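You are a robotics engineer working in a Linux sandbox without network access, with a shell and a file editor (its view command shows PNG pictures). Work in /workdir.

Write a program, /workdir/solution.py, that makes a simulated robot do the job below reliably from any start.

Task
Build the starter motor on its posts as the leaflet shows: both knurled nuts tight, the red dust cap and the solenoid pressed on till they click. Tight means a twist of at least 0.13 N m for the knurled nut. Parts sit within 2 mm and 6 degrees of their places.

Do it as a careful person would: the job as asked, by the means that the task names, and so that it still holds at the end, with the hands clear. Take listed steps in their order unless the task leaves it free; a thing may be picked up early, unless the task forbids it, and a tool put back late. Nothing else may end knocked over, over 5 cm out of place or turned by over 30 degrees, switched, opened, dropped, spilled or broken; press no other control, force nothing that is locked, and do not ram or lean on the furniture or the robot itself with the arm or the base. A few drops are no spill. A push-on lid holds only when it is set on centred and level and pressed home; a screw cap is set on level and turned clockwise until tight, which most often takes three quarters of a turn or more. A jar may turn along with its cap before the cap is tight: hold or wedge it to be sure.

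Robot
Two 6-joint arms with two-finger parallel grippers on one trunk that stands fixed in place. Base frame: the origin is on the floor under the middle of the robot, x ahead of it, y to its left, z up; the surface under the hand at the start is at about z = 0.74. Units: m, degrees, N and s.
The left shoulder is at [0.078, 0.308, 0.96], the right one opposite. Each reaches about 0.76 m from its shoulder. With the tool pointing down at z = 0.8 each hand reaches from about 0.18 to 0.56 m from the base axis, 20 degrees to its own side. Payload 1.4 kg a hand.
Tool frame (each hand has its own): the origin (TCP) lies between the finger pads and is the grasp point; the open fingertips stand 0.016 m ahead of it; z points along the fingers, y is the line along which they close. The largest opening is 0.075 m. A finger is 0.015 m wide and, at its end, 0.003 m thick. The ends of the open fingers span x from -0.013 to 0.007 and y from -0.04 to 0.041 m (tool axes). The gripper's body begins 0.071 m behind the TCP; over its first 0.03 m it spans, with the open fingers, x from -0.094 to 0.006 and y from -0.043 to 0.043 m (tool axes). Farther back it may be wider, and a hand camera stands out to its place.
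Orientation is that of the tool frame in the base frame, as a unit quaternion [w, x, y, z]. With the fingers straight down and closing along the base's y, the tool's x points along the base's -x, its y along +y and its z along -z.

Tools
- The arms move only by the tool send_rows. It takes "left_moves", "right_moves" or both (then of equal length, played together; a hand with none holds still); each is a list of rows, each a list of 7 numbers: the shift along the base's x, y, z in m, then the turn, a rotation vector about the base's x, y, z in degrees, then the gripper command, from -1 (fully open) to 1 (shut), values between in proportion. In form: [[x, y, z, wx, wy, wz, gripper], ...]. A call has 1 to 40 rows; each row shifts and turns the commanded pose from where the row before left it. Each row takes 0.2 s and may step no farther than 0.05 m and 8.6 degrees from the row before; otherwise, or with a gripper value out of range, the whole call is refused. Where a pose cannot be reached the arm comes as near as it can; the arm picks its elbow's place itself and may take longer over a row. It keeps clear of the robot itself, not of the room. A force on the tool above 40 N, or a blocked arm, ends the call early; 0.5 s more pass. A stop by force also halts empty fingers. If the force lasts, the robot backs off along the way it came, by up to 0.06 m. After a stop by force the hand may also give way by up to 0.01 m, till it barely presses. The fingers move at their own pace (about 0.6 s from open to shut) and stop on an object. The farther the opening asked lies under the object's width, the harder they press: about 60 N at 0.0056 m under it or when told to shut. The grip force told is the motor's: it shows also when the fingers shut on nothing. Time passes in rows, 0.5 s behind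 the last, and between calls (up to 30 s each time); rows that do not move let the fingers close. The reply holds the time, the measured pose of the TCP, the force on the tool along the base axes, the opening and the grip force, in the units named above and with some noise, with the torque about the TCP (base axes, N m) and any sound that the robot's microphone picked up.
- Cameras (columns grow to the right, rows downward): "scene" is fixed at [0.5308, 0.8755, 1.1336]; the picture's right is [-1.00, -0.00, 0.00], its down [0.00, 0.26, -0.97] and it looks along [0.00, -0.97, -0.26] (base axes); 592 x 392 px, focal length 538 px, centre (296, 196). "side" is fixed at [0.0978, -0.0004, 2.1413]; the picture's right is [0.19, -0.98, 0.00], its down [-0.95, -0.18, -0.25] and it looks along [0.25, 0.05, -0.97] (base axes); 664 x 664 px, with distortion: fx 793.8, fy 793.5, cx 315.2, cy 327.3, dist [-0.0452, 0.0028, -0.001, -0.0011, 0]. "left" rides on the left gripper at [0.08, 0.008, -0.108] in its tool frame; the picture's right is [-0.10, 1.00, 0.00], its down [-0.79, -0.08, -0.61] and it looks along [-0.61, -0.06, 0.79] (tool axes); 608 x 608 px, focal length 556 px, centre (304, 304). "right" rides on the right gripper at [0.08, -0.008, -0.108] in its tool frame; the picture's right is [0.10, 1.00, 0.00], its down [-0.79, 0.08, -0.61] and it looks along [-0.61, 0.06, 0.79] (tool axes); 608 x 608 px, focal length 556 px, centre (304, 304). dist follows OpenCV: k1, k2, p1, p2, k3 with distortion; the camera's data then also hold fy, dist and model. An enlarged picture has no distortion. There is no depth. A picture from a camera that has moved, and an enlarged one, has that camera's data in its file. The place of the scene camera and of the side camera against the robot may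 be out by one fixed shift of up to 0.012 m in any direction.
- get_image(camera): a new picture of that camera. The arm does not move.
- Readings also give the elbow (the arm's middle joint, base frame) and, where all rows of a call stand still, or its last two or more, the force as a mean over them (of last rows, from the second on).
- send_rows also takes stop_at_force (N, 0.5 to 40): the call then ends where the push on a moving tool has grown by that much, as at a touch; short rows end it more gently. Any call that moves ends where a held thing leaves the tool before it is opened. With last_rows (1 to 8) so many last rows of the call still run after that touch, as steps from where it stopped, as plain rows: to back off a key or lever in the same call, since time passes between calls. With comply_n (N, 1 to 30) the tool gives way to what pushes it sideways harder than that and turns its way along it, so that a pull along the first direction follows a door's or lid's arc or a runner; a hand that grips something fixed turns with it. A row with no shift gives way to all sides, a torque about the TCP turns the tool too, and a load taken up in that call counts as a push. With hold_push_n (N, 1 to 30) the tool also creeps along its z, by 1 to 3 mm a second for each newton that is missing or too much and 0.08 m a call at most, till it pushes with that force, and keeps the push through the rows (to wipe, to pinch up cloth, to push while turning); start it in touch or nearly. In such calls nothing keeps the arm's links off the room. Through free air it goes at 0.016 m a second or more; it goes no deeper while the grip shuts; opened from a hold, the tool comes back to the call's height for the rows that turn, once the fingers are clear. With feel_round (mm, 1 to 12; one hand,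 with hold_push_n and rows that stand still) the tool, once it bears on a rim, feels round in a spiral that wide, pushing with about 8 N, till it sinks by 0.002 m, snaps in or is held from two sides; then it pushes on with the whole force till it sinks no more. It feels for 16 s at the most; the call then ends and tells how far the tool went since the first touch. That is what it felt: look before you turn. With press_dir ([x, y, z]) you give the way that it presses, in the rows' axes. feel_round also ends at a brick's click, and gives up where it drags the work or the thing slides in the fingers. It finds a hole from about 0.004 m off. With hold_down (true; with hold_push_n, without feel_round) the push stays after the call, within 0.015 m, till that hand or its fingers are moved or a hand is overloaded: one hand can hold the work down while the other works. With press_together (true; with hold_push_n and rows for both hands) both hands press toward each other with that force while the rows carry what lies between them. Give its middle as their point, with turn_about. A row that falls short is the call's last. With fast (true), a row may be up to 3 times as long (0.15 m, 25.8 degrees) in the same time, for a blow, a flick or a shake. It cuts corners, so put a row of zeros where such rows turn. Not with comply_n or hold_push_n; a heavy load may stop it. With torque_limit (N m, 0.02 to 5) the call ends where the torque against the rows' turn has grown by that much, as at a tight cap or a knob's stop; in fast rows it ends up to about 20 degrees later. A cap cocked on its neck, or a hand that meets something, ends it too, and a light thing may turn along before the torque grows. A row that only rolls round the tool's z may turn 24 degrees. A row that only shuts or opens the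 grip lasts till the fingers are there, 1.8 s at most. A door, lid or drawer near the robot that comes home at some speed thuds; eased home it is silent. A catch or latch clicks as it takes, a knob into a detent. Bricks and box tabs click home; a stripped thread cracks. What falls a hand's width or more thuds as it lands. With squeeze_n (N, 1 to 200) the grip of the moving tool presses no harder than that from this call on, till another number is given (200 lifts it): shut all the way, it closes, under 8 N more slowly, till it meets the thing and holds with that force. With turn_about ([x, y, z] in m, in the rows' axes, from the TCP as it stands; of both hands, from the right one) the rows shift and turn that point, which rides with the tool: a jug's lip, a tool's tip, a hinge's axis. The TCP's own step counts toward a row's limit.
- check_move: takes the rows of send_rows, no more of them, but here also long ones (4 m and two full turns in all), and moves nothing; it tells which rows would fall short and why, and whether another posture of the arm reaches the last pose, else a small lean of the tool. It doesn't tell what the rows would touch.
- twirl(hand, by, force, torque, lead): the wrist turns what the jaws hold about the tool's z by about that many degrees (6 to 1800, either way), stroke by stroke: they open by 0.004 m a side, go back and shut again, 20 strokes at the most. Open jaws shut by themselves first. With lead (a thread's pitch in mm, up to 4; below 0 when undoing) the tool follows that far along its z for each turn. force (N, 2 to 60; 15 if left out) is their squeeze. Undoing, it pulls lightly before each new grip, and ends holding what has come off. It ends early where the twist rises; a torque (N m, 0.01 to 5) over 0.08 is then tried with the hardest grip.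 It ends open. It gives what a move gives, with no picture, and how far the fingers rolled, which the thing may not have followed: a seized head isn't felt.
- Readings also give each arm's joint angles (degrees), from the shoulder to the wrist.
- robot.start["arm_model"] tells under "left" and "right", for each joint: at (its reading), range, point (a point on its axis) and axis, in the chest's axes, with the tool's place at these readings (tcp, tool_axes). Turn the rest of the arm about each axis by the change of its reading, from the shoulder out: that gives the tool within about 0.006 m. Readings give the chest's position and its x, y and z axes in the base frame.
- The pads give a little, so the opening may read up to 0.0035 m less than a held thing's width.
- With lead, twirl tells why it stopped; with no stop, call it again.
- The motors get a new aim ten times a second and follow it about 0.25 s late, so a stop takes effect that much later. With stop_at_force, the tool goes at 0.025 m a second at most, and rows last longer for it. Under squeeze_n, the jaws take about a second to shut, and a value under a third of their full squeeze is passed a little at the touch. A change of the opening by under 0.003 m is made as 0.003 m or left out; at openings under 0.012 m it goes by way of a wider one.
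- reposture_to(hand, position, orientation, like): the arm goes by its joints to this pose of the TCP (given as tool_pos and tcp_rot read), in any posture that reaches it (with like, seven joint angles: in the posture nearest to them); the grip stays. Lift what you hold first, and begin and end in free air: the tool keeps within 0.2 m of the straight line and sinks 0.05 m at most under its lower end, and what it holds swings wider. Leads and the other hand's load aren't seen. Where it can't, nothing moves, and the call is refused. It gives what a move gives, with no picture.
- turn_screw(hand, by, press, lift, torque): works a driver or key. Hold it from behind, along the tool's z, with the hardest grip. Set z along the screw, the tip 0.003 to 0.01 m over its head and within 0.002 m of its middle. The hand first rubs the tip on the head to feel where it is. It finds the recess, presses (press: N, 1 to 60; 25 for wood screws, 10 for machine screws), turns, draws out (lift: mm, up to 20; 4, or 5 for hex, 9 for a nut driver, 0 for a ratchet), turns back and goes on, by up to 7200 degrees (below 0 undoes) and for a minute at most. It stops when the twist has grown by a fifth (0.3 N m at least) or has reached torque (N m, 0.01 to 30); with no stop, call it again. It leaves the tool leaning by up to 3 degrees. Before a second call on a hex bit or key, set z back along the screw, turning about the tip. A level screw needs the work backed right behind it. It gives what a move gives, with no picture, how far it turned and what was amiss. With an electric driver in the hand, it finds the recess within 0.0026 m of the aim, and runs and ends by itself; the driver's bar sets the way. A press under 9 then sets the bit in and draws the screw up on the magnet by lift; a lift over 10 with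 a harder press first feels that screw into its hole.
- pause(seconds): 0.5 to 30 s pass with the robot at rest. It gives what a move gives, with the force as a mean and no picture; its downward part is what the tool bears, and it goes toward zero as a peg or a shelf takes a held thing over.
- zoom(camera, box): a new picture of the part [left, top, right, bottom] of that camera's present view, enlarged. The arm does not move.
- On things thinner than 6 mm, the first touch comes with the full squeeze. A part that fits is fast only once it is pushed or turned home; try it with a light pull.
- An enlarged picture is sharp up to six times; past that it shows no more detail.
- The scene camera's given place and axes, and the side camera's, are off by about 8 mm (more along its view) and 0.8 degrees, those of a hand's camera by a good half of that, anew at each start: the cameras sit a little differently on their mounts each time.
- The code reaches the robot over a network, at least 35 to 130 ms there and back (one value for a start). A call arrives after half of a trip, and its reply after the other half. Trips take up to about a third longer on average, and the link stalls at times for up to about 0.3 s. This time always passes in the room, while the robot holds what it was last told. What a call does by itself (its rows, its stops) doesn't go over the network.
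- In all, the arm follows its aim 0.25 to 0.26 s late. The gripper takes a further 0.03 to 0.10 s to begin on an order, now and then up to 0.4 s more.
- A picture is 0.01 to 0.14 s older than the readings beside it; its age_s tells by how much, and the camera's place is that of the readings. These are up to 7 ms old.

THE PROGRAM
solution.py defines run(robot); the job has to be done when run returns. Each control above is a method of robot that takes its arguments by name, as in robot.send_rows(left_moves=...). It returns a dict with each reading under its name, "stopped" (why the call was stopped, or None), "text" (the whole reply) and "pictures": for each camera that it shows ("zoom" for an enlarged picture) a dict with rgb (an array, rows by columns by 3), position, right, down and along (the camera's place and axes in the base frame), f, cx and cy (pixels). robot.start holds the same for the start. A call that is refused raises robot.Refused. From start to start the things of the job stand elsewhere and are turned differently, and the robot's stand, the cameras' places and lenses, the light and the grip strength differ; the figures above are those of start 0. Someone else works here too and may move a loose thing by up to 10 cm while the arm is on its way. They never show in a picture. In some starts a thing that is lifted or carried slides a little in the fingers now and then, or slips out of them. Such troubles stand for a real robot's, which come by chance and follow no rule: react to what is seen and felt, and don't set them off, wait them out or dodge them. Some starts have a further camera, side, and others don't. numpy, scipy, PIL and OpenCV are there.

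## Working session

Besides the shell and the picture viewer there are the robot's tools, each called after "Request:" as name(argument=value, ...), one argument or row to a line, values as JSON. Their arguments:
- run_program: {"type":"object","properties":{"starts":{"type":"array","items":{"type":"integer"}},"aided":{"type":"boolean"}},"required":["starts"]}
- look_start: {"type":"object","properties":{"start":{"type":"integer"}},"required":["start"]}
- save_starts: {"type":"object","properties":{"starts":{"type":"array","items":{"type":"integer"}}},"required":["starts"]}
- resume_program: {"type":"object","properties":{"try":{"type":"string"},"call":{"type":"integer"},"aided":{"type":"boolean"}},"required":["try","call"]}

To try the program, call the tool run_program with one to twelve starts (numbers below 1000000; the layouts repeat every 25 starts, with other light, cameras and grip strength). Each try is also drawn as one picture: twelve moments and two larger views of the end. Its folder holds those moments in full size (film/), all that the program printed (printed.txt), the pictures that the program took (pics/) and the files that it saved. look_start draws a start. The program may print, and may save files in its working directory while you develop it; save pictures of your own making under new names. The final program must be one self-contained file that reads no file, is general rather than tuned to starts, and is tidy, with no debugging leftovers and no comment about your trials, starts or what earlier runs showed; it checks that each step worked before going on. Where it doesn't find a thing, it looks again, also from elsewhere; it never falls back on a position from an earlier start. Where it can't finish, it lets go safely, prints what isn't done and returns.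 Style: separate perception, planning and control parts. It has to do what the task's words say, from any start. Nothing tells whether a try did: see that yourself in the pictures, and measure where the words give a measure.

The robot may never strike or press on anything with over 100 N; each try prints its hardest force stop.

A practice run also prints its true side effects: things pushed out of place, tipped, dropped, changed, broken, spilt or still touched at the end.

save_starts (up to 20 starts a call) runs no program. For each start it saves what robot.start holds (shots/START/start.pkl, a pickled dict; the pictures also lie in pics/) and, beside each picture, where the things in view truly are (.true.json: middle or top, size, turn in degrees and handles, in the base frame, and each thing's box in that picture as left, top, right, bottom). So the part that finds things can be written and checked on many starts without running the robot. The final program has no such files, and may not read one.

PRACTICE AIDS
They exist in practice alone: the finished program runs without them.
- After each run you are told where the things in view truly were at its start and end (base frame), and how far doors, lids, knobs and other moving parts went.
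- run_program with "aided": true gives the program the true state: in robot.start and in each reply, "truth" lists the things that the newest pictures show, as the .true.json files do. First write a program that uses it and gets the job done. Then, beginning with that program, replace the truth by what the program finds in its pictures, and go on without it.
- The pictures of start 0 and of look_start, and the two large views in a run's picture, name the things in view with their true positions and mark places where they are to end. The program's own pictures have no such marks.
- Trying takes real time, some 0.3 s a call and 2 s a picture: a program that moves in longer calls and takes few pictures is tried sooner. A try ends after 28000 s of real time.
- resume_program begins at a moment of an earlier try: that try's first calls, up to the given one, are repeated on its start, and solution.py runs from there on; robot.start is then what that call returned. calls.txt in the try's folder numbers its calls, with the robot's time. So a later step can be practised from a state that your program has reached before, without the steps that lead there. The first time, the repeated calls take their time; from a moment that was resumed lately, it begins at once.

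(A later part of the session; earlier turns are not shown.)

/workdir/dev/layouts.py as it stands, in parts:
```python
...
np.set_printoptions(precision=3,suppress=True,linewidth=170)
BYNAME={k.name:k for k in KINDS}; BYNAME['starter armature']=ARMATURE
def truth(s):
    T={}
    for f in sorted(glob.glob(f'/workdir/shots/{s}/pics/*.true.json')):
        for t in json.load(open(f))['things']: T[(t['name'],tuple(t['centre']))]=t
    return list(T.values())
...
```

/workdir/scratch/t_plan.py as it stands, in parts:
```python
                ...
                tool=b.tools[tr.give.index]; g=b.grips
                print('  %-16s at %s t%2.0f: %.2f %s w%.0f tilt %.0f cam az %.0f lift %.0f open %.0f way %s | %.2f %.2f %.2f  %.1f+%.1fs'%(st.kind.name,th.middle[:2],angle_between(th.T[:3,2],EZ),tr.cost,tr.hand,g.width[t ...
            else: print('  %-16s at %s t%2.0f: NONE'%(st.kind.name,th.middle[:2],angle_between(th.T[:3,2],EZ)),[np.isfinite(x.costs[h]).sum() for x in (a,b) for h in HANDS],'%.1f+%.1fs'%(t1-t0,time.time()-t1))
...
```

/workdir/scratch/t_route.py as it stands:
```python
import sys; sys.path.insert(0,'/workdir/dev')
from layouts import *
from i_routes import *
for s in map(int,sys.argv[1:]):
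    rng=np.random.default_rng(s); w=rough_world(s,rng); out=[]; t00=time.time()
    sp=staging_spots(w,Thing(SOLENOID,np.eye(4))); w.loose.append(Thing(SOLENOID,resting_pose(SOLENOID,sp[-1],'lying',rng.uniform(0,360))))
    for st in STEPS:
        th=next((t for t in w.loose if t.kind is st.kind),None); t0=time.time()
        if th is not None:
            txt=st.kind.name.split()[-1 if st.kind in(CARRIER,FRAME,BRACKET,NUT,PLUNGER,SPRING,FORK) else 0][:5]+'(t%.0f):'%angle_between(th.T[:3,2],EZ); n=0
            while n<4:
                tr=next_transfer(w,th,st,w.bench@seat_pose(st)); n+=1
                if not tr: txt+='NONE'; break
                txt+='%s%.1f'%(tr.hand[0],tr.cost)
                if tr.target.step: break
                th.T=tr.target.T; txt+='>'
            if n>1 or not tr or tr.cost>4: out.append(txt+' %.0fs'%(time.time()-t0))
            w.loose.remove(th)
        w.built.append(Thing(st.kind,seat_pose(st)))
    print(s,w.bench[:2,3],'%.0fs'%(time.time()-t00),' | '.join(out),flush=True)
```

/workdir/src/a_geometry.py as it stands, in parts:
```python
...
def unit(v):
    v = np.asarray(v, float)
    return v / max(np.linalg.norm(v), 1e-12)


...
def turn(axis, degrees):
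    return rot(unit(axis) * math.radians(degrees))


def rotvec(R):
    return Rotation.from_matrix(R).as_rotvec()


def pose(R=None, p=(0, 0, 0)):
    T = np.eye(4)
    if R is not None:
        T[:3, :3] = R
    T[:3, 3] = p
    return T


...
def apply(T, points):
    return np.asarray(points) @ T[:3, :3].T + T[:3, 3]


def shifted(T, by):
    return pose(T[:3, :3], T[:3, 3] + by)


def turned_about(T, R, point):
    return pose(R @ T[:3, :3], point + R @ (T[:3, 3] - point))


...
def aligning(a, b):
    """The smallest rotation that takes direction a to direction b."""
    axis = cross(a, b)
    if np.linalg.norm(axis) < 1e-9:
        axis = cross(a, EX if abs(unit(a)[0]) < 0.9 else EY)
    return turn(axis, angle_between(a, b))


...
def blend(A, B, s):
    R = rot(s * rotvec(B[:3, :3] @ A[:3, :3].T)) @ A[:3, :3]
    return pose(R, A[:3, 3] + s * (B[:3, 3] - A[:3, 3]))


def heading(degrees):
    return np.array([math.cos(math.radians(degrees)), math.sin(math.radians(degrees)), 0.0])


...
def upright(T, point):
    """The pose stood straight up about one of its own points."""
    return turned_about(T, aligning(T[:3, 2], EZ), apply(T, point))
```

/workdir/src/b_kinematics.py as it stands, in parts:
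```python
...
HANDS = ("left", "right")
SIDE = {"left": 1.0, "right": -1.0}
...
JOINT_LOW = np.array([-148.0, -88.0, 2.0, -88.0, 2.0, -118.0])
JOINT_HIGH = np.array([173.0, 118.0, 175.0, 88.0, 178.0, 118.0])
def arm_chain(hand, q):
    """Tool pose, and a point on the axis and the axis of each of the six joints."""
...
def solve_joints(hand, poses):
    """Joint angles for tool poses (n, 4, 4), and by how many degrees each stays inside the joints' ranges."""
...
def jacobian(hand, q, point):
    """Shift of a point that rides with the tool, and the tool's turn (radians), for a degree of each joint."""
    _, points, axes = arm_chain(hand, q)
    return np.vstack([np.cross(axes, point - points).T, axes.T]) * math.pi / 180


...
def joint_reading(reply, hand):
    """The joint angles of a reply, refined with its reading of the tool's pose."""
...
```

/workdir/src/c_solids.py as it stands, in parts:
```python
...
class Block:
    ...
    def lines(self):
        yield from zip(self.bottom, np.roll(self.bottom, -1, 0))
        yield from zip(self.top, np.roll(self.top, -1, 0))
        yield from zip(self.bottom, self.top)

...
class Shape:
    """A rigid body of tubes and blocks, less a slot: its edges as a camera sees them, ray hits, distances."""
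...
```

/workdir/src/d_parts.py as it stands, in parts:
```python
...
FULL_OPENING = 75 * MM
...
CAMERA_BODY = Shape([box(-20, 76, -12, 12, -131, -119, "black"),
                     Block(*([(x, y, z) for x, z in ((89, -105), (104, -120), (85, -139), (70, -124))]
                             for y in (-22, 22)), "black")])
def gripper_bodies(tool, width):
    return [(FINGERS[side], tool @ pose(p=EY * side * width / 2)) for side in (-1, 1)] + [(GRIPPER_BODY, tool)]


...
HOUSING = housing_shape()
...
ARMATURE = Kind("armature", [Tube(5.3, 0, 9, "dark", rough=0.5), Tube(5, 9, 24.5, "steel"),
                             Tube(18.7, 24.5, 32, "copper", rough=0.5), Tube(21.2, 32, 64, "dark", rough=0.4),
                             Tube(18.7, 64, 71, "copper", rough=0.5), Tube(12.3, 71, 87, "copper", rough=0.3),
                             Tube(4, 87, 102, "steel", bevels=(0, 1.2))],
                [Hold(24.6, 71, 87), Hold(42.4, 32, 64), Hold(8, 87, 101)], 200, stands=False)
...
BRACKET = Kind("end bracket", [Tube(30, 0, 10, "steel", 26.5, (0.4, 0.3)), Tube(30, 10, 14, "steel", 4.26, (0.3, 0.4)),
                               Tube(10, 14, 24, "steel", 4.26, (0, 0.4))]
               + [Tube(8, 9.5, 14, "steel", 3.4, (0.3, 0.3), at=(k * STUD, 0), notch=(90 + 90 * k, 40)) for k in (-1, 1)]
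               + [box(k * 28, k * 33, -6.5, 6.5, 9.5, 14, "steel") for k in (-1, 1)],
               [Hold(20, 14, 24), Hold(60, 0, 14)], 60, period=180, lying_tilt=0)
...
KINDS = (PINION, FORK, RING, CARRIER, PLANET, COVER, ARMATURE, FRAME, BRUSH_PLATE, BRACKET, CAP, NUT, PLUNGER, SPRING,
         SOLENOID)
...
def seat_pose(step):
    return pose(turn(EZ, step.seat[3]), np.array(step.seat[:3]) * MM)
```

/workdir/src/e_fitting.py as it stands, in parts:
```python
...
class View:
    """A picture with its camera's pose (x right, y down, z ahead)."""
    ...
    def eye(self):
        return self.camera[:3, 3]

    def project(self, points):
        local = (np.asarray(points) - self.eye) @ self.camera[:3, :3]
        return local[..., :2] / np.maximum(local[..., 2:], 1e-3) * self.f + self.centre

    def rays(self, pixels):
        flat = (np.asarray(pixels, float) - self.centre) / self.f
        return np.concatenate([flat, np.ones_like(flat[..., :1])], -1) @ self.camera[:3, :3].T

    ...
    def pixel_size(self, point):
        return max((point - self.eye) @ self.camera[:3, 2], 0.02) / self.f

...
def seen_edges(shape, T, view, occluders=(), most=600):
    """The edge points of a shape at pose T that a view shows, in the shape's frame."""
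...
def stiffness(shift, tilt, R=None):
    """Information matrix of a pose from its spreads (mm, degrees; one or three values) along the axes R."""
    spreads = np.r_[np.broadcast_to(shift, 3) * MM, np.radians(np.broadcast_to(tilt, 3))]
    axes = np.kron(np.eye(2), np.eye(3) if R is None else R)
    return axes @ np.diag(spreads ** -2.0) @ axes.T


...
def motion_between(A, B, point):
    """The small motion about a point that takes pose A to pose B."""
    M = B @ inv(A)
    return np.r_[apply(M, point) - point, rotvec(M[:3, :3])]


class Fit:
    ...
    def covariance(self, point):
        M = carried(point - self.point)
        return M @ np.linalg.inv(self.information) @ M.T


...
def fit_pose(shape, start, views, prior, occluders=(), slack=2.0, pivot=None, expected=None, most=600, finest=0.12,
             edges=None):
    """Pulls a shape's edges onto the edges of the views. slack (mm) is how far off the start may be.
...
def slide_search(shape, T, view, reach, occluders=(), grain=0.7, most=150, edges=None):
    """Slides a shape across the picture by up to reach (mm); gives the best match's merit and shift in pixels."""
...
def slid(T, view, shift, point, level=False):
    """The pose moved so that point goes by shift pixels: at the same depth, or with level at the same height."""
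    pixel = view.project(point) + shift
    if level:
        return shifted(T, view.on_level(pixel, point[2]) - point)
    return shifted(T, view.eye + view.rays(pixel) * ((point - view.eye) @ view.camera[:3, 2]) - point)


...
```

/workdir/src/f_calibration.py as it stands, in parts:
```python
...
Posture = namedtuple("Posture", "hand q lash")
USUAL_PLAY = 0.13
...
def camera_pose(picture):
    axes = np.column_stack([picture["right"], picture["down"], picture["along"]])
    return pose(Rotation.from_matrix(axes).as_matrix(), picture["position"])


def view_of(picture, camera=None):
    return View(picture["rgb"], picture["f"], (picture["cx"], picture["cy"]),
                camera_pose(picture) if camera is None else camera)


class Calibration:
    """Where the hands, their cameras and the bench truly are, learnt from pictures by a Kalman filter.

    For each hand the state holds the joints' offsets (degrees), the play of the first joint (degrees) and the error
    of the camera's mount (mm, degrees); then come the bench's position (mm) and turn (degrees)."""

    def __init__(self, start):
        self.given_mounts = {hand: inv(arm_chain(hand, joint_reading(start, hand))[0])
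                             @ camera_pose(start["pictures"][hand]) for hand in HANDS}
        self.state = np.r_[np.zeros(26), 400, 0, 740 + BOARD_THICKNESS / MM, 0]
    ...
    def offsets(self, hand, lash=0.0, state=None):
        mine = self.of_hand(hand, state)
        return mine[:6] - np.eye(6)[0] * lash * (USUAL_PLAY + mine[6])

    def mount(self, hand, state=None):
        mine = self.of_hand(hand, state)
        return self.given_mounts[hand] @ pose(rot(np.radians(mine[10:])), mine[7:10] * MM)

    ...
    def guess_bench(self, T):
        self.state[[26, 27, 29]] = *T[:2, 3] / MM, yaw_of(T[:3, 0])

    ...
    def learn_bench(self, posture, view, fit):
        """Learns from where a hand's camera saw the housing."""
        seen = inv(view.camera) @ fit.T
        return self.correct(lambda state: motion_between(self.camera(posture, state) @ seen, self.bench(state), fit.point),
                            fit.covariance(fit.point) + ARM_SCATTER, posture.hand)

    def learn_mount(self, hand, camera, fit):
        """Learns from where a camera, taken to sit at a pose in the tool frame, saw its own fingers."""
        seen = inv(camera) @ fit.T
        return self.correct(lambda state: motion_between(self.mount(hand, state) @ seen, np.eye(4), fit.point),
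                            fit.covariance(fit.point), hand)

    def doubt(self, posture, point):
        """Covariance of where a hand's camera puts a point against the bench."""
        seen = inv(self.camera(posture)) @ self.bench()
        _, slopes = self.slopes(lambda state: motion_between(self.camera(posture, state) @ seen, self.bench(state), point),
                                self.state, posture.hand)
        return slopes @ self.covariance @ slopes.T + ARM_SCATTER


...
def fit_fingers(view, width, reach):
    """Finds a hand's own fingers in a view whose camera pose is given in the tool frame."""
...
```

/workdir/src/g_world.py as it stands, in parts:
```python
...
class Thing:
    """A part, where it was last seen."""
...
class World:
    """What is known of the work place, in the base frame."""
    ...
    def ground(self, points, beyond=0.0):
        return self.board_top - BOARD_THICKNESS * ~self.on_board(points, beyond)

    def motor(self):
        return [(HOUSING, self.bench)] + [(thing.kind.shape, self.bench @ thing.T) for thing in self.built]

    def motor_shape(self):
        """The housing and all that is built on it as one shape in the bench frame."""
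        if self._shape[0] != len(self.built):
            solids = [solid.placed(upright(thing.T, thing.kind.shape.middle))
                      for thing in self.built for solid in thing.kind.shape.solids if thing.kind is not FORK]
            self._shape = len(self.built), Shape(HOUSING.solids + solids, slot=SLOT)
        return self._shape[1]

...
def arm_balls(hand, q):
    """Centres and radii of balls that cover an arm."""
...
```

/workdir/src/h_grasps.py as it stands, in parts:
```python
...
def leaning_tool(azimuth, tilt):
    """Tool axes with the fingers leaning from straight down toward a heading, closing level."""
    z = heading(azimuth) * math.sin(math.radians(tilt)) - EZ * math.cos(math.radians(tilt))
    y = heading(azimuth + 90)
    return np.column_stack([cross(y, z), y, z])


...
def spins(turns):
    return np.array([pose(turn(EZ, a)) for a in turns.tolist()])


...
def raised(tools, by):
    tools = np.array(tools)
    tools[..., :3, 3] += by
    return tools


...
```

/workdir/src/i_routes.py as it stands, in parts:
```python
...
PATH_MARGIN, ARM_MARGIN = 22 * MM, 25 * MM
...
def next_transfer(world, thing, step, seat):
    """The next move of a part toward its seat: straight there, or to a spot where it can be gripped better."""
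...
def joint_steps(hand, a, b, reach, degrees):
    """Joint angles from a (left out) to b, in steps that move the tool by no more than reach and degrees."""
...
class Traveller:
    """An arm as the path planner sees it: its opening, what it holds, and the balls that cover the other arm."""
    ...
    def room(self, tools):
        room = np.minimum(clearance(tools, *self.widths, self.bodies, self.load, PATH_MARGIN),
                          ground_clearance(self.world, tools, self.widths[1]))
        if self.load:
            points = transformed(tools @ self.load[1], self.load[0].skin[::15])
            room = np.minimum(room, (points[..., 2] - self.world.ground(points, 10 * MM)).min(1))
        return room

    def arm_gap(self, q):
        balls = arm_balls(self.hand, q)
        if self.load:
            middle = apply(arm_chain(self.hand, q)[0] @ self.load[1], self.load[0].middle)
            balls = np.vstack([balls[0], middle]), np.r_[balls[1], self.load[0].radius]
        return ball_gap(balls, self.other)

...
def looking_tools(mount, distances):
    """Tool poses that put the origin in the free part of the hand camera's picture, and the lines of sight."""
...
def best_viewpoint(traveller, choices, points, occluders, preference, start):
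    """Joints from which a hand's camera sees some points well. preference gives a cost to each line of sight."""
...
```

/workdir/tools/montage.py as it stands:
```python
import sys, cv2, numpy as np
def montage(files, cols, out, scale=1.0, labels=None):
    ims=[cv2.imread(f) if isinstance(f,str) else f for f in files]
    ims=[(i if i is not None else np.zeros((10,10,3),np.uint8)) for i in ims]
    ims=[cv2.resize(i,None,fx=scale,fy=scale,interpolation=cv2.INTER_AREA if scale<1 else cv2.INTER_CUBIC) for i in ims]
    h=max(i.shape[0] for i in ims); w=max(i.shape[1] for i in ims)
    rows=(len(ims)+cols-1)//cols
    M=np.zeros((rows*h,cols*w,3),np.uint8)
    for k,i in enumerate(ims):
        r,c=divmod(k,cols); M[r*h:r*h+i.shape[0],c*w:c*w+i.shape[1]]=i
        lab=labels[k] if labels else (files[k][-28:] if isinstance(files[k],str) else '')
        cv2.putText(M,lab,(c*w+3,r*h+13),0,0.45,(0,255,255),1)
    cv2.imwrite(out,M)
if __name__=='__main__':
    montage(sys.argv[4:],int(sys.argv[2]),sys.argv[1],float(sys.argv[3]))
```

```bash
cd /workdir
cat > src/j_arms.py <<'E'
from f_calibration import *
from i_routes import *

FRICTION = np.array([0.16, 0.48, 0.36, 0.25, 0.28, 0.22])
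STEP_SCATTER = np.array([0.16, 0.10, 0.11, 0.10, 0.09, 0.08])
JOINT_SETS = np.array(list(itertools.product((False, True), repeat=6))[1:])
SHOULDER_JOINT = np.eye(6)[1]


def grip_value(opening):
    return float(np.clip(1 - 2 * opening / FULL_OPENING, -1, 1))


class Arm:
    """One arm: what it was told, what it reads, and what it holds.

    Each joint trails its aim by its friction, on the side given by way. lash tells on which side of its play the
    first joint lies. fix takes the calibrated tool pose to the true one as last seen near here."""

    def __init__(self, hand, reply):
        self.hand, self.grip, self.load = hand, -1.0, None
        self.q = joint_reading(reply, hand)
        self.aim, self.way, self.lash, self.fix = self.q.copy(), np.zeros(6), 0.0, np.eye(4)
        self.read(reply)

    def read(self, reply, passing=()):
        q = joint_reading(reply, self.hand)
        first = [self.q[0], *(p[0] for p in passing if abs(p[0] - q[0]) > 0.8), q[0]]
        for change in np.diff(first):
            self.lash = float(np.clip(self.lash + change * (abs(change) > 0.04) / USUAL_PLAY, -1, 1))
        self.q, self.width = q, reply[self.hand + "_width"]

    @property
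    def posture(self):
        return Posture(self.hand, self.q, self.lash)

    @property
    def strain(self):
        """By how many degrees each joint is held back from its aim, beyond its friction."""
        return self.aim - self.q - self.way * FRICTION

    def aims_along(self, joints, kept=0.6):
        """Aims that take the joints through some angles. Joints that needn't move keep their aims."""
        bias = kept * np.clip(self.strain, -0.8, 0.8)
        aim, anchor, aims = self.aim.copy(), self.q.copy(), []
        for q in joints:
            moved = np.abs(q - anchor) > 0.1
            self.way[moved], anchor[moved] = np.sign(q - anchor)[moved], q[moved]
            aim[moved] = (q + bias + self.way * FRICTION)[moved]
            aims.append(aim.copy())
        return aims

    def aim_after(self, step):
        """The aim for a small step of some joints."""
        way = np.where(step != 0, np.sign(step), self.way)
        aim = self.aim + step + 0.85 * (way - self.way) * FRICTION
        self.way = way
        return aim


class Rig:
    """Moves the arms, in true coordinates."""

    def __init__(self, robot, calibration):
        self.robot, self.calibration, self.reply = robot, calibration, robot.start
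        self.arms = {hand: Arm(hand, robot.start) for hand in HANDS}

    def tool(self, hand):
        arm = self.arms[hand]
        return arm.fix @ self.calibration.tool(arm.posture)

    def joints(self, hand):
        return self.arms[hand].q + self.calibration.offsets(hand)

    def bodies(self, hand):
        """A hand as shapes, with what it holds."""
        arm, tool = self.arms[hand], self.tool(hand)
        held = [(arm.load.kind.shape, tool @ arm.load.T)] if arm.load else []
        return gripper_bodies(tool, arm.width) + held

    def take_reply(self, reply, aims=None):
        self.reply = reply
        for hand, arm in self.arms.items():
            arm.read(reply, (aims or {}).get(hand, ()))

    def rebase(self, hand):
        arm = self.arms[hand]
        arm.aim, arm.way = arm.q.copy(), np.zeros(6)

    def play(self, aims, pace=1.0, **options):
        """Takes the arms through their lists of aims together. Tells whether they got to the end."""
        rows = {}
        for hand, corners in aims.items():
            arm = self.arms[hand]
            tools = [arm_chain(hand, arm.aim)[0]]
            for a, b in zip([arm.aim, *corners], corners):
                tools += joint_steps(hand, a, b, 0.048 * pace, 8.4 * pace)[1]
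            rows[hand] = [[*(b[:3, 3] - a[:3, 3]).tolist(), *np.degrees(rotvec(b[:3, :3] @ a[:3, :3].T)).tolist(), arm.grip]
                          for a, b in zip(tools, tools[1:])]
            arm.aim = corners[-1]
        count = max(map(len, rows.values()))
        for hand in rows:
            rows[hand] += [[0.0] * 6 + [self.arms[hand].grip]] * (count - len(rows[hand]))
        for first in range(0, count, 40):
            reply = self.robot.send_rows(**{hand + "_moves": rows[hand][first:first + 40] for hand in rows}, **options)
            if reply["stopped"] or first + 40 >= count:
                self.take_reply(reply, aims)
            if reply["stopped"]:
                log("stopped:", reply["stopped"])
                for hand in aims:
                    self.rebase(hand)
                return False
        return True

    def travel(self, paths, pace=1.0):
        """Follows paths of true joint angles through free air."""
        for hand in paths:
            self.arms[hand].fix = np.eye(4)
        return self.play({hand: self.arms[hand].aims_along(np.array(path) - self.calibration.offsets(hand))
                          for hand, path in paths.items()}, pace)

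    def motor_angles(self, hand, tools):
        """The readings at which the tool is at some true poses."""
        arm = self.arms[hand]
        joints = solve_joints(hand, inv(arm.fix) @ np.array(tools))[0]
        lash = np.clip(arm.lash + (joints[-1, 0] - self.joints(hand)[0]) / USUAL_PLAY, -1, 1)
        return np.clip(joints - self.calibration.offsets(hand, lash), JOINT_LOW - 1, JOINT_HIGH + 1)

    def go_straight(self, hand, goal, stride=0.02, **options):
        """Moves the tool along a line, by a stride a row."""
        start = self.tool(hand)
        distance, angle = gap(start, goal)
        shares = np.linspace(0, 1, int(max(distance / stride, angle / 6)) + 2)[1:]
        joints = self.motor_angles(hand, [blend(start, goal, s) for s in shares])
        return self.play({hand: self.arms[hand].aims_along(joints)}, **options)

    def step_joints(self, hand, step, **options):
        return self.play({hand: [self.arms[hand].aim_after(step)]}, **options)

    def miss(self, hand, goal, point, tolerances):
        """How far a point of the tool is from where a goal pose has it, and the tool's turn, in tolerances."""
        tool = self.tool(hand)
        scale = np.r_[np.array(tolerances[:3]) * MM, np.radians(tolerances[3:])]
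        return motion_between(tool, goal, apply(tool, point)) / scale, scale

    def settle(self, hand, goal, point, tolerances, tries=5):
        """Brings the tool to a pose within tolerances (mm and degrees, base axes), moving as few joints as it can."""
        arm = self.arms[hand]
        for left in range(tries, -1, -1):
            miss, scale = self.miss(hand, goal, point, tolerances)
            if np.linalg.norm(miss.reshape(2, 3), axis=1).max() < 1 or not left:
                return left > 0 or np.linalg.norm(miss.reshape(2, 3), axis=1).max() < 1
            rates = jacobian(hand, self.joints(hand), apply(inv(arm.fix) @ self.tool(hand), point)) / scale[:, None]
            self.step_joints(hand, surest_step(rates, miss, arm.way))

    def set_opening(self, hand, opening):
        self.arms[hand].grip = grip_value(opening)
        self.play({hand: [self.arms[hand].aim]})

    def shut(self, hand, squeeze):
        self.arms[hand].grip = 1.0
        self.play({hand: [self.arms[hand].aim]}, squeeze_n=squeeze)


def surest_step(rates, miss, way):
    """The step of the joints that leaves the least miss, counting how much each joint that moves will scatter."""
    options = []
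    for joints in JOINT_SETS:
        used, step = rates[:, joints], np.zeros(6)
        step[joints] = np.linalg.solve(used.T @ used + 0.3 * np.eye(joints.sum()), used.T @ miss)
        scatter = joints * (STEP_SCATTER + 0.06 * (step * way <= 0) + 0.04 * np.abs(step))
        options.append((((miss - rates @ step) ** 2).sum() + ((rates * scatter) ** 2).sum(), step))
    return min(options, key=lambda option: option[0])[1]


def log(*words):
    print(*words, flush=True)
E
cat > src/k_sight.py <<'E'
from j_arms import *

RECORD = None


def other(hand):
    return HANDS[1 - HANDS.index(hand)]


class Sight:
    """Takes pictures with the hands' cameras and measures in them."""

    def __init__(self, robot, rig, calibration):
        self.robot, self.rig, self.calibration = robot, rig, calibration
        self.lenses = {hand: view_of(robot.start["pictures"][hand]) for hand in HANDS}
        self.world = None

    def picture(self, hand, around=None, radius=0.0):
        """A view from a hand's camera, enlarged to a radius round a point where that gains much."""
        camera = self.calibration.camera(self.rig.arms[hand].posture)
        lens, picture = self.lenses[hand], None
        if around is not None:
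            whole = View(lens.rgb, lens.f, lens.centre, camera)
            half = max(radius / whole.pixel_size(around), lens.size.min() / 8)
            if half < 0.36 * lens.size.min():
                middle = np.clip(whole.project(around), half, lens.size - half)
                picture = self.robot.zoom(camera=hand, box=np.r_[middle - half, middle + half].tolist())["pictures"]["zoom"]
        if picture is None:
            reply = self.robot.get_image(camera=hand)
            self.rig.take_reply(reply)
            picture = reply["pictures"][hand]
        view = view_of(picture, self.calibration.camera(self.rig.arms[hand].posture))
        view.posture = self.rig.arms[hand].posture
        view.doubt_point = view.eye + view.camera[:3, 2] * 0.15 if around is None else around
        view.doubt = self.calibration.doubt(view.posture, view.doubt_point)
        return view

    def hands(self, view, without_load=False):
        """The hands as far as they can hide things in a view."""
        bodies = []
        for hand in HANDS:
            bodies += self.rig.bodies(hand)[:3 if without_load else 4]
            if hand != view.posture.hand:
                bodies.append((CAMERA_BODY, self.rig.tool(hand)))
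        return bodies

    def learn_fingers(self, hand, picture):
        camera = self.calibration.mount(hand)
        spread = math.sqrt(self.calibration.covariance.diagonal()[13 * HANDS.index(hand) + 7:][:3].max())
        fit = fit_fingers(view_of(picture, camera), self.rig.arms[hand].width, 1 + 2.5 * spread)
        return fit.score > 0.7 and self.calibration.learn_mount(hand, camera, fit)

    def search_housing(self, view, reach):
        """Finds the housing in a view though it may be far from where it is expected."""
        bench, occluders, starts = self.calibration.bench(), self.hands(view), []
        middle = apply(bench, HOUSING.middle)
        for roll, scale in itertools.product((-5, -2.5, 0, 2.5, 5), (0.9, 0.95, 1, 1.05, 1.1)):
            T = shifted(turned_about(bench, turn(middle - view.eye, roll), middle), (middle - view.eye) * (scale - 1))
            merit, shift = slide_search(HOUSING, T, view, reach, occluders, grain=1.5, most=200)
            starts.append((merit, swung(T, view, shift, apply(T, HOUSING.middle))))
        starts.sort(key=lambda start: -start[0])
        fit = max((fit_pose(HOUSING, T, [view], stiffness(30, 6), occluders, slack=5) for _, T in starts[:3]),
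                  key=lambda fit: fit.score)
        return fit_pose(HOUSING, fit.T, [view], stiffness(30, 6), occluders, slack=1, most=1200)

    def learn_housing(self, view, reach):
        """Calibrates with a view of the bare housing. Tells whether it showed the housing well."""
        doubt, view.doubt = view.doubt, np.zeros((6, 6))
        fit = self.search_housing(view, reach)
        view.doubt = doubt
        log("housing", view.posture.hand, round(fit.score, 2), fit.count)
        return fit.score > 0.55 and fit.count > 250 and self.calibration.learn_bench(view.posture, view, fit)

    def anchor(self, view):
        """Corrects a view's pose, and with it its hand's, by where it shows the motor. Tells whether it could."""
        world, shape, arm = self.world, self.world.motor_shape(), self.rig.arms[view.posture.hand]
        doubt, view.doubt = view.doubt, np.zeros((6, 6))
        pivot = apply(inv(world.bench), view.doubt_point)
        occluders = self.hands(view) + [thing.body for thing in world.loose] + world.fixtures
        expected = inv(arm.fix) @ world.bench
        _, shift = slide_search(shape, expected, view, 5, occluders, grain=0.5, most=400)
        start = swung(expected, view, shift, view.doubt_point)
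        fit = fit_pose(shape, start, [view], np.linalg.inv(4 * doubt), occluders, 1.5, pivot, world.bench, most=1200)
        view.anchored = fit.score > 0.45 and fit.count > 80
        view.doubt = fit.covariance(view.doubt_point) if view.anchored else doubt
        if view.anchored:
            arm.fix = world.bench @ inv(fit.T)
        view.camera = arm.fix @ view.camera
        view.anchor_fit = fit
        return view.anchored

    def measure_load(self, hand, views, spread=1.0):
        """Measures how a part lies in the hand. spread scales how much it may have moved since it was last seen."""
        load, tool = self.rig.arms[hand].load, self.rig.tool(hand)
        shape, expected = load.kind.shape, tool @ load.T
        occluders = self.hands(views[0], without_load=True) + self.world.motor()
        prior = stiffness(np.array([2, 0.7, 2]) * spread, np.array([1.5, 4, 2.5]) * spread, tool[:3, :3])
        pivot = apply(inv(expected), apply(tool, EZ * 10 * MM))
        fit = fit_pose(shape, expected, views, prior, occluders, 2.5 * spread, pivot, most=900)
        return fit

    def measure_thing(self, thing, view, reach):
        """Measures a loose part that may be off by reach (mm), as it lies on the ground."""
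        shape = thing.kind.shape
        occluders = self.hands(view) + self.world.bodies(without=thing)
        _, shift = slide_search(shape, thing.T, view, reach, occluders, grain=0.5, most=300)
        start = swung(thing.T, view, shift, thing.middle)
        prior = stiffness((4, 4, 0.7), (3, 3, 6))
        return fit_pose(shape, start, [view], prior, occluders, 2.5, expected=thing.T, most=900)
E
cat >> src/e_fitting.py <<'E'


def swung(T, view, shift, point):
    """The pose turned about the camera so that point goes by shift pixels."""
    return turned_about(T, aligning(point - view.eye, view.rays(view.project(point) + shift)), view.eye)
E
cat > src/l_job.py <<'E'
from k_sight import *

PARKED = {hand: pose(leaning_tool(10 * SIDE[hand], 10), (0.3, 0.42 * SIDE[hand], 1.04)) for hand in HANDS}


class Stuck(Exception):
    """Something that was tried did not work out."""


def blue_board(view):
    """The middle of the board as a fixed camera shows it."""
    xs, ys = np.meshgrid(np.arange(0.1, 0.8, 0.004), np.arange(-0.45, 0.5, 0.004), indexing="ij")
    pixels = view.project(np.dstack([xs, ys, 0 * xs + 0.752])).astype(np.float32)
    top = cv2.remap(view.rgb, pixels[..., 0], pixels[..., 1], cv2.INTER_LINEAR).astype(float) + 10
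    blue = ((top[..., 2] / top[..., 0] > 1.25) & (top[..., 1] > 55)).astype(np.float32)
    cover = cv2.GaussianBlur(cv2.blur(blue, (137, 75), borderType=cv2.BORDER_CONSTANT), (0, 0), 3)
    k = np.unravel_index(cover.argmax(), cover.shape)
    return np.array([xs[k], ys[k], 0.752])


def housing_from_afar(view, near):
    starts = []
    for yaw in range(0, 360, 10):
        T = pose(turn(EZ, yaw), near)
        merit, shift = slide_search(HOUSING, T, view, 70, grain=1.5, most=200)
        starts.append((merit, slid(T, view, shift, apply(T, HOUSING.middle))))
    starts.sort(key=lambda start: -start[0])
    return max((fit_pose(HOUSING, T, [view], stiffness(40, (1, 1, 8)), slack=5) for _, T in starts[:4]),
               key=lambda fit: fit.score)


class Job:
    def __init__(self, robot):
        self.robot = robot
        self.calibration = Calibration(robot.start)
        self.rig = Rig(robot, self.calibration)
        self.sight = Sight(robot, self.rig, self.calibration)
        self.world = self.sight.world = World(self.calibration.bench())

    def note(self, *args, **options):
        pass

    def traveller(self, hand, opening=None):
        arm = self.rig.arms[hand]
        widths = sorted((arm.width, arm.width if opening is None else opening))
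        return Traveller(self.world, hand, widths, arm.load and (arm.load.kind.shape, arm.load.T),
                         arm_balls(other(hand), self.rig.joints(other(hand))))

    def park(self, hand):
        if gap(self.rig.tool(hand), PARKED[hand])[0] > 0.03:
            self.go(hand, solve_joints(hand, PARKED[hand])[0][0], make_room=False)

    def go(self, hand, joints, opening=None, make_room=True):
        """Takes an arm through free air to some joint angles, parking the other if that is in the way."""
        traveller = self.traveller(hand, opening)
        path = traveller.arm_gap(joints) > ARM_MARGIN + 30 * MM * make_room and traveller.path(self.rig.joints(hand), joints)
        if path is None or path is False:
            if make_room:
                self.park(other(hand))
            path = self.traveller(hand, opening).path(self.rig.joints(hand), joints)
        if path is None:
            raise Stuck("no clear way")
        if opening is not None:
            self.rig.arms[hand].grip = grip_value(opening)
        if not self.rig.travel({hand: path}):
            raise Stuck("the arm was stopped on its way")

    def go_to(self, hand, tool, opening=None):
        self.go(hand, solve_joints(hand, tool)[0][0], opening)

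    def look_from(self, hand, points, distances, preference, occluders=()):
        """Takes a hand's camera to where it sees some points. Tells whether there is such a place."""
        choices = looking_tools(self.calibration.mount(hand), distances)
        joints = best_viewpoint(self.traveller(hand, FULL_OPENING), choices, points, occluders, preference, self.rig.joints(hand))
        if joints is None:
            return False
        self.go(hand, joints, FULL_OPENING, make_room=False)
        return True

    def calibrate(self):
        scene = view_of(self.robot.start["pictures"]["scene"])
        board = blue_board(scene)
        self.calibration.guess_bench(housing_from_afar(scene, board).T)
        self.world.bench, self.world.board = self.calibration.bench(), board[:2]
        self.world.fixtures = [(Shape([box(-300, 450, -500, 500, 100, 130, "black")]), self.world.bench)]
        for hand in HANDS:
            log("fingers", hand, self.sight.learn_fingers(hand, self.robot.start["pictures"][hand]))
        reach = 80
        for hand in HANDS:
            self.park(other(hand))
            for azimuth, elevation in ((-10, 55), (-60, 70), (-35, 40)):
                wanted = heading(azimuth * SIDE[hand]) * math.cos(math.radians(elevation)) - EZ * math.sin(math.radians(elevation))
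                self.look_from(hand, apply(self.world.bench, [[0, -0.015, 0.07]]), (0.3, 0.34),
                               lambda lines: np.linalg.norm(lines - wanted * 0.3, axis=1) * 15)
                view = self.sight.picture(hand)
                if self.sight.learn_housing(view, reach):
                    reach = 30
                self.sight.learn_fingers(hand, dict(rgb=view.rgb, f=view.f, cx=view.centre[0], cy=view.centre[1]))
                self.world.bench = self.calibration.bench()
        self.world.fixtures = []
        log(self.calibration.state.round(2))

    def seat(self, step):
        return self.world.bench @ seat_pose(step)

    def pick(self, transfer):
        rig, hand, thing, take = self.rig, transfer.hand, transfer.source.thing, transfer.take
        grips, arm = transfer.source.grips, rig.arms[hand]
        grip = grips.tools[take.index]
        self.go_to(hand, raised(thing.T @ grip, take.way), take.opening)
        view = self.sight.picture(hand, thing.middle, thing.kind.shape.radius + 15 * MM)
        fit = self.sight.measure_thing(thing, view, 10)
        self.note("pick", [view], [(thing.kind.shape, fit.seen_at)], fit=fit, moved=motion_between(thing.T, fit.T, thing.middle))
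        if fit.score < 0.4:
            raise Stuck("the part is not where it was")
        thing.T, arm.fix = fit.T, fit.T @ inv(fit.seen_at[0])
        goal = thing.T @ grip
        rig.go_straight(hand, raised(goal, unit(take.way) * 6 * MM), 0.015)
        rig.settle(hand, goal, EZ * 11 * MM, (1.0, 1.0, 0.9, 1.2, 1.2, 2))
        self.note("at grip", miss=motion_between(rig.tool(hand), goal, goal[:3, 3]))
        rig.shut(hand, thing.kind.squeeze)
        self.note("shut", width=arm.width, miss=motion_between(rig.tool(hand), goal, goal[:3, 3]))
        if abs(arm.width - grips.width[take.index] + 1.2 * MM) > 3.5 * MM:
            rig.set_opening(hand, take.opening)
            rig.go_straight(hand, raised(goal, take.way))
            raise Stuck("the grip missed")
        held = inv(rig.tool(hand)) @ thing.T
        arm.load = Thing(thing.kind, shifted(held, EY * (inv(grip) - held)[1, 3]))
        self.world.loose.remove(thing)
        rig.go_straight(hand, raised(rig.tool(hand), EZ * self.rise(hand, rig.tool(hand))), 0.015)

    def rise(self, hand, tool):
        """How far a hand and its load have to rise from a pose to be in free air."""
        heights = np.arange(0.02, 0.2, 0.01)
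        tools = raised(np.tile(tool, (len(heights), 1, 1)), np.outer(heights, EZ))
        reached = np.minimum.accumulate(solve_joints(hand, tools)[1]) > 2
        free = self.traveller(hand).room(tools) > 12 * MM
        return heights[np.argmax(free | ~np.roll(reached, -1))]

    def carrying_pose(self, hand, seat, step, like):
        """The tool pose that has the held part at its seat, turned about its axis as near to a pose as it can be."""
        load = self.rig.arms[hand].load
        turns = np.arange(0, 360, load.kind.period or 2)
        tools = seat @ spins(turns) @ inv(load.T)
        if load.kind.flips:
            tools = np.vstack([tools, seat @ spins(turns) @ pose(turn(EX, 180), EZ * load.kind.height) @ inv(load.T)])
        return tools[np.einsum("nij,ij->n", tools[:, :3, :3], like[:3, :3]).argmax()]

    def observe(self, hand, step, seat, height):
        """Brings the other hand's camera to where it sees the seat from the side."""
        tool = self.rig.tool(hand)
        point = shifted(seat, EZ * (height - step.seat[2]) * MM)[:3, 3]
        girth = step.kind.shape.girth
        points = point + np.array([heading(a) * girth + EZ * z for a in range(0, 360, 45) for z in (0.003, step.kind.height / 2)])
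        own = unit((point - apply(tool, self.calibration.mount(hand)[:3, 3])) * [1, 1, 0])

        def preference(lines):
            length = np.linalg.norm(lines, axis=1)
            return 1.5 * (lines @ own / length) ** 2 + 1.5 * np.abs(lines[:, 2] / length + 0.55) + 4 * length

        return self.look_from(other(hand), points, (0.22, 0.26, 0.31, 0.37), preference, self.rig.bodies(hand)[:3] + [(CAMERA_BODY, tool)])

    def sight_load(self, hand, point, observing, spread):
        views = [self.sight.picture(h, point, 0.07) for h in [hand] + [other(hand)] * observing]
        for view in views:
            self.sight.anchor(view)
        fit = self.sight.measure_load(hand, views, spread)
        load = self.rig.arms[hand].load
        self.note("load", views, [(load.kind.shape, fit.seen_at), (self.world.motor_shape(), [self.world.bench] * 2)], fit=fit,
                  anchors=[(round(v.anchor_fit.score, 2), v.anchor_fit.count) for v in views],
                  moved=motion_between(self.rig.tool(hand) @ load.T, fit.T, fit.T[:3, 3]),
                  sd=np.sqrt(fit.covariance(fit.T[:3, 3]).diagonal()))
        if fit.score > 0.35:
            load.T = inv(self.rig.tool(hand)) @ fit.T
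        return fit.score > 0.35

    def insert(self, transfer, step):
        rig, hand, give = self.rig, transfer.hand, transfer.give
        arm, seat = rig.arms[hand], self.seat(step)
        planned = transfer.target.tools[give.index]

        def at(height):
            return raised(self.carrying_pose(hand, seat, step, planned), EZ * (height - step.seat[2]) * MM)

        def foot(lead=0):
            point = apply(inv(seat) @ rig.tool(hand) @ arm.load.T, EZ * lead * MM) / MM
            return point + EZ * (step.seat[2] - lead)

        first = step.gates[0][0]
        hover = at(first + 8)
        self.go_to(hand, raised(hover, EZ * self.rise(hand, hover)))
        rig.go_straight(hand, hover, 0.012)
        observing = self.observe(hand, step, seat, first)
        spread, last = 1.0, step.seat[2] + give.lift / MM
        for height, lead, play in step.gates:
            if foot()[2] > height + 12:
                rig.go_straight(hand, at(height + 7), 0.008)
            point = shifted(seat, EZ * (height + lead - step.seat[2]) * MM)[:3, 3]
            above = max(height + 2.5, last)
            for _ in range(4):
                self.sight_load(hand, point, observing, spread)
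                spread = 0.5
                lead_point = apply(arm.load.T, EZ * (lead if (rig.tool(hand) @ arm.load.T)[2, 2] > 0 else step.kind.height - lead) * MM)
                sink = jacobian(hand, rig.joints(hand), point)[:3, 1]
                drift = sink / -sink[2] * [1, 1, 0] * (above - height if last < height + 1 else 0) * MM
                goal = raised(at(above), -drift)
                tolerances = np.array([0.35 * play, 0.35 * play, 1.5, 1.2, 1.2, 1.0 if step.kind.period else 10])
                miss = rig.miss(hand, goal, lead_point, tolerances)[0]
                self.note("miss", miss=miss * tolerances * np.repeat([MM, math.pi / 180], 3), foot=foot(lead))
                if np.linalg.norm(miss.reshape(2, 3), axis=1).max() < 1.4:
                    break
                done = rig.settle(hand, goal, lead_point, tolerances, 6)
                self.note("settled", done=done, foot=foot(lead))
            if last >= height + 1:
                break
            depth = max(height - 3.5, last - 0.5)
            for _ in range(3):
                if foot()[2] < depth + 1:
                    break
                rig.step_joints(hand, SHOULDER_JOINT * (foot()[2] - depth) * MM / -sink[2])
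                self.note("glide", foot=foot(lead), strain=arm.strain)
        while foot()[2] > last + 1.2:
            before = foot()[2]
            rig.go_straight(hand, at(max(before - 7, last - 1)), 0.004)
            self.note("down", foot=foot(), strain=arm.strain)
            if foot()[2] > before - 1:
                break
        self.sight_load(hand, point, observing, spread)
        rig.set_opening(hand, give.opening)
        arm.load = None
        rig.go_straight(hand, raised(rig.tool(hand), give.way), 0.012)
        self.world.built.append(Thing(step.kind, seat_pose(step)))
        views = [self.sight.picture(h, point, 0.07) for h in [hand] + [other(hand)] * observing]
        for view in views:
            self.sight.anchor(view)
        self.note("after", views, [(self.world.motor_shape(), [self.world.bench] * 2)])

    def set_down(self, transfer):
        rig, hand, give, site = self.rig, transfer.hand, transfer.give, transfer.target
        arm = rig.arms[hand]
        goal = site.tools[give.index]
        self.go_to(hand, raised(goal, EZ * self.rise(hand, goal)))
        rig.go_straight(hand, raised(goal, EZ * 5 * MM), 0.012)
        rig.go_straight(hand, raised(goal, EZ * -2 * MM), 0.004)
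        self.world.loose.append(Thing(arm.load.kind, site.T))
        rig.set_opening(hand, give.opening)
        arm.load = None
        rig.go_straight(hand, raised(rig.tool(hand), give.way), 0.015)

    def build(self, step):
        for _ in range(5):
            thing = next(thing for thing in self.world.loose if thing.kind is step.kind)
            transfer = next_transfer(self.world, thing, step, self.seat(step))
            if transfer is None:
                raise Stuck("no way to grip")
            tool = transfer.target.tools[transfer.give.index]
            log("==", step.kind.name, transfer.hand, "cost %.1f" % transfer.cost, "tilt %.0f" % math.degrees(math.atan2(-tool[2, 0], -tool[2, 2])),
                "lift", transfer.give.lift, "direct" if transfer.target.step else "stage", "t", self.rig.reply["t"])
            self.pick(transfer)
            if transfer.target.step:
                return self.insert(transfer, step)
            self.set_down(transfer)
E
cat > dev/devjob.py <<'E'
"""The job with notes and overlay pictures, for practice runs."""
import sys,os,time,pickle,traceback
for p in ('src','dev','tools'): sys.path.insert(0,'/workdir/'+p)
from l_job import *
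import j_arms,k_sight,l_job
from montage import montage
np.set_printoptions(precision=2,suppress=True,linewidth=200)
LOG=open('notes.txt','w')
def devlog(*w): print(*w,file=LOG,flush=True)
for m in list(sys.modules.values()):
    if getattr(m,'__file__','') and '/workdir/src/' in (m.__file__ or '') and hasattr(m,'log'): m.log=devlog
def draw(v,items,occ):
    im=(255*(v.rgb[:,:,::-1]/255.)**.75).astype(np.uint8).copy()
    for (sh,T),col in zip(items,((0,255,0),(255,0,255),(0,255,255))):
        P=seen_edges(sh,T,v,occ+[b for b in items if b[0] is not sh],most=1500)[0]
        for u in v.project(apply(T,P)): cv2.circle(im,(int((u[0]-.5)*16),int((u[1]-.5)*16)),10,col,-1,cv2.LINE_AA,4)
    return im
class DevJob(Job):
    count=0
    def note(self,tag,views=(),shapes=(),**kw):
        self.count+=1; out=[]
        for k,x in kw.items():
            if k=='fit': out.append('score %s n %s'%(x.scores,x.counts.astype(int)))
            elif k in('moved','miss','sd'): out.append('%s %s'%(k,np.r_[x[:3]/MM,np.degrees(x[3:])]))
            else: out.append('%s %s'%(k,x))
        devlog('%3d %.1f'%(self.count,self.rig.reply['t']),tag,*out)
        if views:
            os.makedirs('n',exist_ok=True)
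            ims=[draw(v,[(sh,Ts[i]) for sh,Ts in shapes],self.sight.hands(v,True)) for i,v in enumerate(views)]
            cv2.imwrite('n/%03d_%s.jpg'%(self.count,tag.replace(' ','_')),np.hstack(ims),[1,92])
BYNAME={k.name:k for k in KINDS}; BYNAME['starter armature']=ARMATURE
def from_truth(job,truth):
    for t in truth:
        k=BYNAME.get(t['name'])
        if k is None: continue
        R=turn(EZ,t['yaw']+(90 if k is BRACKET else 0)); job.world.loose.append(Thing(k,pose(R,np.array(t['centre'])-R@k.shape.middle)))
E
python3 - <<'E'
import sys; sys.path.insert(0,'/workdir/dev')
from layouts import *
for s in range(25):
    T=truth(s); print(s,[(t['name'][:9],t['tilt']) for t in T if t['tilt']>3])
E
```

```text
0 [('pinion dr', 90), ('field fra', 90)]
1 [('planet ca', 76), ('planet ge', 90), ('field fra', 14)]
2 [('pinion dr', 90), ('ring gear', 15), ('field fra', 15)]
3 [('gear cove', 18), ('field fra', 13), ('return sp', 90)]
4 [('ring gear', 15)]
5 [('return sp', 90)]
6 [('planet ca', 76), ('field fra', 13), ('end brack', 24), ('knurled n', 90)]
7 [('ring gear', 17), ('end brack', 20)]
8 [('field fra', 14), ('end brack', 23)]
9 [('pinion dr', 90), ('ring gear', 21), ('gear cove', 24), ('solenoid ', 90)]
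10 [('shift for', 13), ('field fra', 90)]
11 [('field fra', 15)]
12 []
13 [('shift for', 45), ('ring gear', 17), ('field fra', 15)]
14 [('end brack', 23), ('knurled n', 180)]
15 [('planet ge', 90), ('planet ge', 180), ('gear cove', 11), ('field fra', 90)]
16 [('shift for', 15)]
17 [('ring gear', 27), ('knurled n', 180)]
18 [('shift for', 26)]
19 [('ring gear', 15)]
20 [('shift for', 27), ('gear cove', 32), ('field fra', 14)]
21 [('shift for', 26)]
22 [('gear cove', 31), ('field fra', 90), ('end brack', 13), ('knurled n', 180)]
23 [('field fra', 90)]
24 [('shift for', 31), ('planet ge', 90), ('solenoid ', 90)]
```

```bash
cd /workdir
cat > solution.py <<'E'
import sys; sys.path.insert(0,'/workdir/dev')
from devjob import *
def run(robot):
    job=DevJob(robot); t0=time.time()
    try:
        job.calibrate(); from_truth(job,robot.start['truth'])
        for step in STEPS[:4]:
            job.build(step); devlog('real',time.time()-t0)
    except Exception:
        devlog(traceback.format_exc()); print(traceback.format_exc()[-600:])
E
python3 - <<'E'
import sys,pickle; sys.path.insert(0,'/workdir/dev')
import os; os.chdir('/workdir/scratch')
from devjob import *
class R: start=pickle.load(open('/workdir/shots/12/start.pkl','rb'))
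job=DevJob(R)
for h in HANDS: print(job.sight.learn_fingers(h,R.start['pictures'][h]))
print(job.calibration.state, np.sqrt(job.calibration.covariance.diagonal()))
E
```

```text
True
True
[  0.     0.     0.     0.     0.     0.     0.     1.81  -0.32   1.81   0.07   0.12   0.11   0.     0.     0.     0.     0.     0.     0.     5.29   2.22  -2.64   0.05   0.08   0.08 400.     0.
 752.     0.  ] [  1.     0.7    1.     1.7    1.7    1.7    0.05   0.56   0.4    0.37   0.19   0.21   0.14   1.     0.7    1.     1.7    1.7    1.7    0.05   0.59   0.44   0.38   0.19   0.21   0.13 200.   200.
   2.    10.  ]
```

Request:
run_program(
  starts=[12],
  aided=true,
)

```text
start 12: the program ran to its end; ended at 4 s after 3 calls; force stops 0; side effects: none; picture: runs/014_start12/film.png
truly, at the start (base frame, m): pinion drive middle [0.624, 0.023, 0.761], turned -26.0 degrees; shift fork middle [0.6, 0.102, 0.76], turned 170.0 degrees; ring gear middle [0.332, 0.312, 0.762], turned 48.0 degrees; planet carrier middle [0.458, -0.085, 0.785], turned -14.0 degrees; planet gear middle [0.65, -0.07, 0.744], turned -172.0 degrees; planet gear middle [0.577, 0.041, 0.756], turned 63.0 degrees; planet gear middle [0.276, -0.086, 0.744], turned 23.0 degrees; gear cover plate middle [0.637, 0.171, 0.746], turned -16.0 degrees; starter armature middle [0.29, 0.138, 0.791], turned 11.0 degrees; field frame middle [0.552, 0.268, 0.792], turned -90.0 degrees; brush plate middle [0.395, 0.151, 0.759], turned -155.0 degrees; end bracket middle [0.438, 0.314, 0.764], turned -174.0 degrees; solenoid plunger middle [0.304, -0.274, 0.762], turned -178.0 degrees; return spring middle [0.563, -0.14, 0.763], turned -96.0 degrees; knurled nut middle [0.508, -0.102, 0.758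], turned -40.0 degrees; knurled nut middle [0.276, -0.179, 0.746], turned 28.0 degrees
truly, at the end (base frame, m): pinion drive middle [0.624, 0.023, 0.761], turned -26.0 degrees; shift fork middle [0.6, 0.102, 0.76], turned 170.0 degrees; ring gear middle [0.332, 0.312, 0.762], turned 48.0 degrees; planet carrier middle [0.458, -0.085, 0.785], turned -14.0 degrees; planet gear middle [0.65, -0.07, 0.744], turned -172.0 degrees; planet gear middle [0.577, 0.041, 0.756], turned 63.0 degrees; planet gear middle [0.276, -0.086, 0.744], turned 23.0 degrees; gear cover plate middle [0.637, 0.171, 0.746], turned -16.0 degrees; starter armature middle [0.29, 0.138, 0.791], turned 11.0 degrees; field frame middle [0.552, 0.268, 0.792], turned -90.0 degrees; brush plate middle [0.395, 0.151, 0.759], turned -155.0 degrees; end bracket middle [0.438, 0.314, 0.764], turned -174.0 degrees; solenoid plunger middle [0.304, -0.274, 0.762], turned -178.0 degrees; return spring middle [0.563, -0.14, 0.763], turned -96.0 degrees; knurled nut middle [0.508, -0.102, 0.758], turned -40.0 degrees; knurled nut middle [0.276, -0.179, 0.746], turned 28.0 degrees
rc/k_sight.py", line 30, in picture
    self.rig.take_reply(reply)
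    ~~~~~~~~~~~~~~~~~~~^^^^^^^
  File "/workdir/src/j_arms.py", line 84, in take_reply
    arm.read(reply, (aims or {}).get(hand, ()))
    ~~~~~~~~^^^^^^^^^^^^^^^^^^^^^^^^^^^^^^^^^^^
  File "/workdir/src/j_arms.py", line 27, in read
    q = joint_reading(reply, self.hand)
  File "/workdir/src/b_kinematics.py", line 73, in joint_reading
    q, read = np.delete(np.array(reply[hand + "_joint angles"], float), 2), tool_reading(reply, hand)
                                 ~~~~~^^^^^^^^^^^^^^^^^^^^^^^^
KeyError: 'left_joint angles'
```

```bash
cd /workdir && python3 - <<'E'
s=open('src/k_sight.py').read()
s=s.replace('''            reply = self.robot.get_image(camera=hand)
            self.rig.take_reply(reply)
            picture = reply["pictures"][hand]
''','''            picture = self.robot.get_image(camera=hand)["pictures"][hand]
        q = solve_joints(hand, camera_pose(picture) @ inv(self.calibration.given_mounts[hand]))[0][0]
        log("   creep", hand, q - self.rig.arms[hand].q)
''')
open('src/k_sight.py','w').write(s)
E
```

```text
(no output)
```

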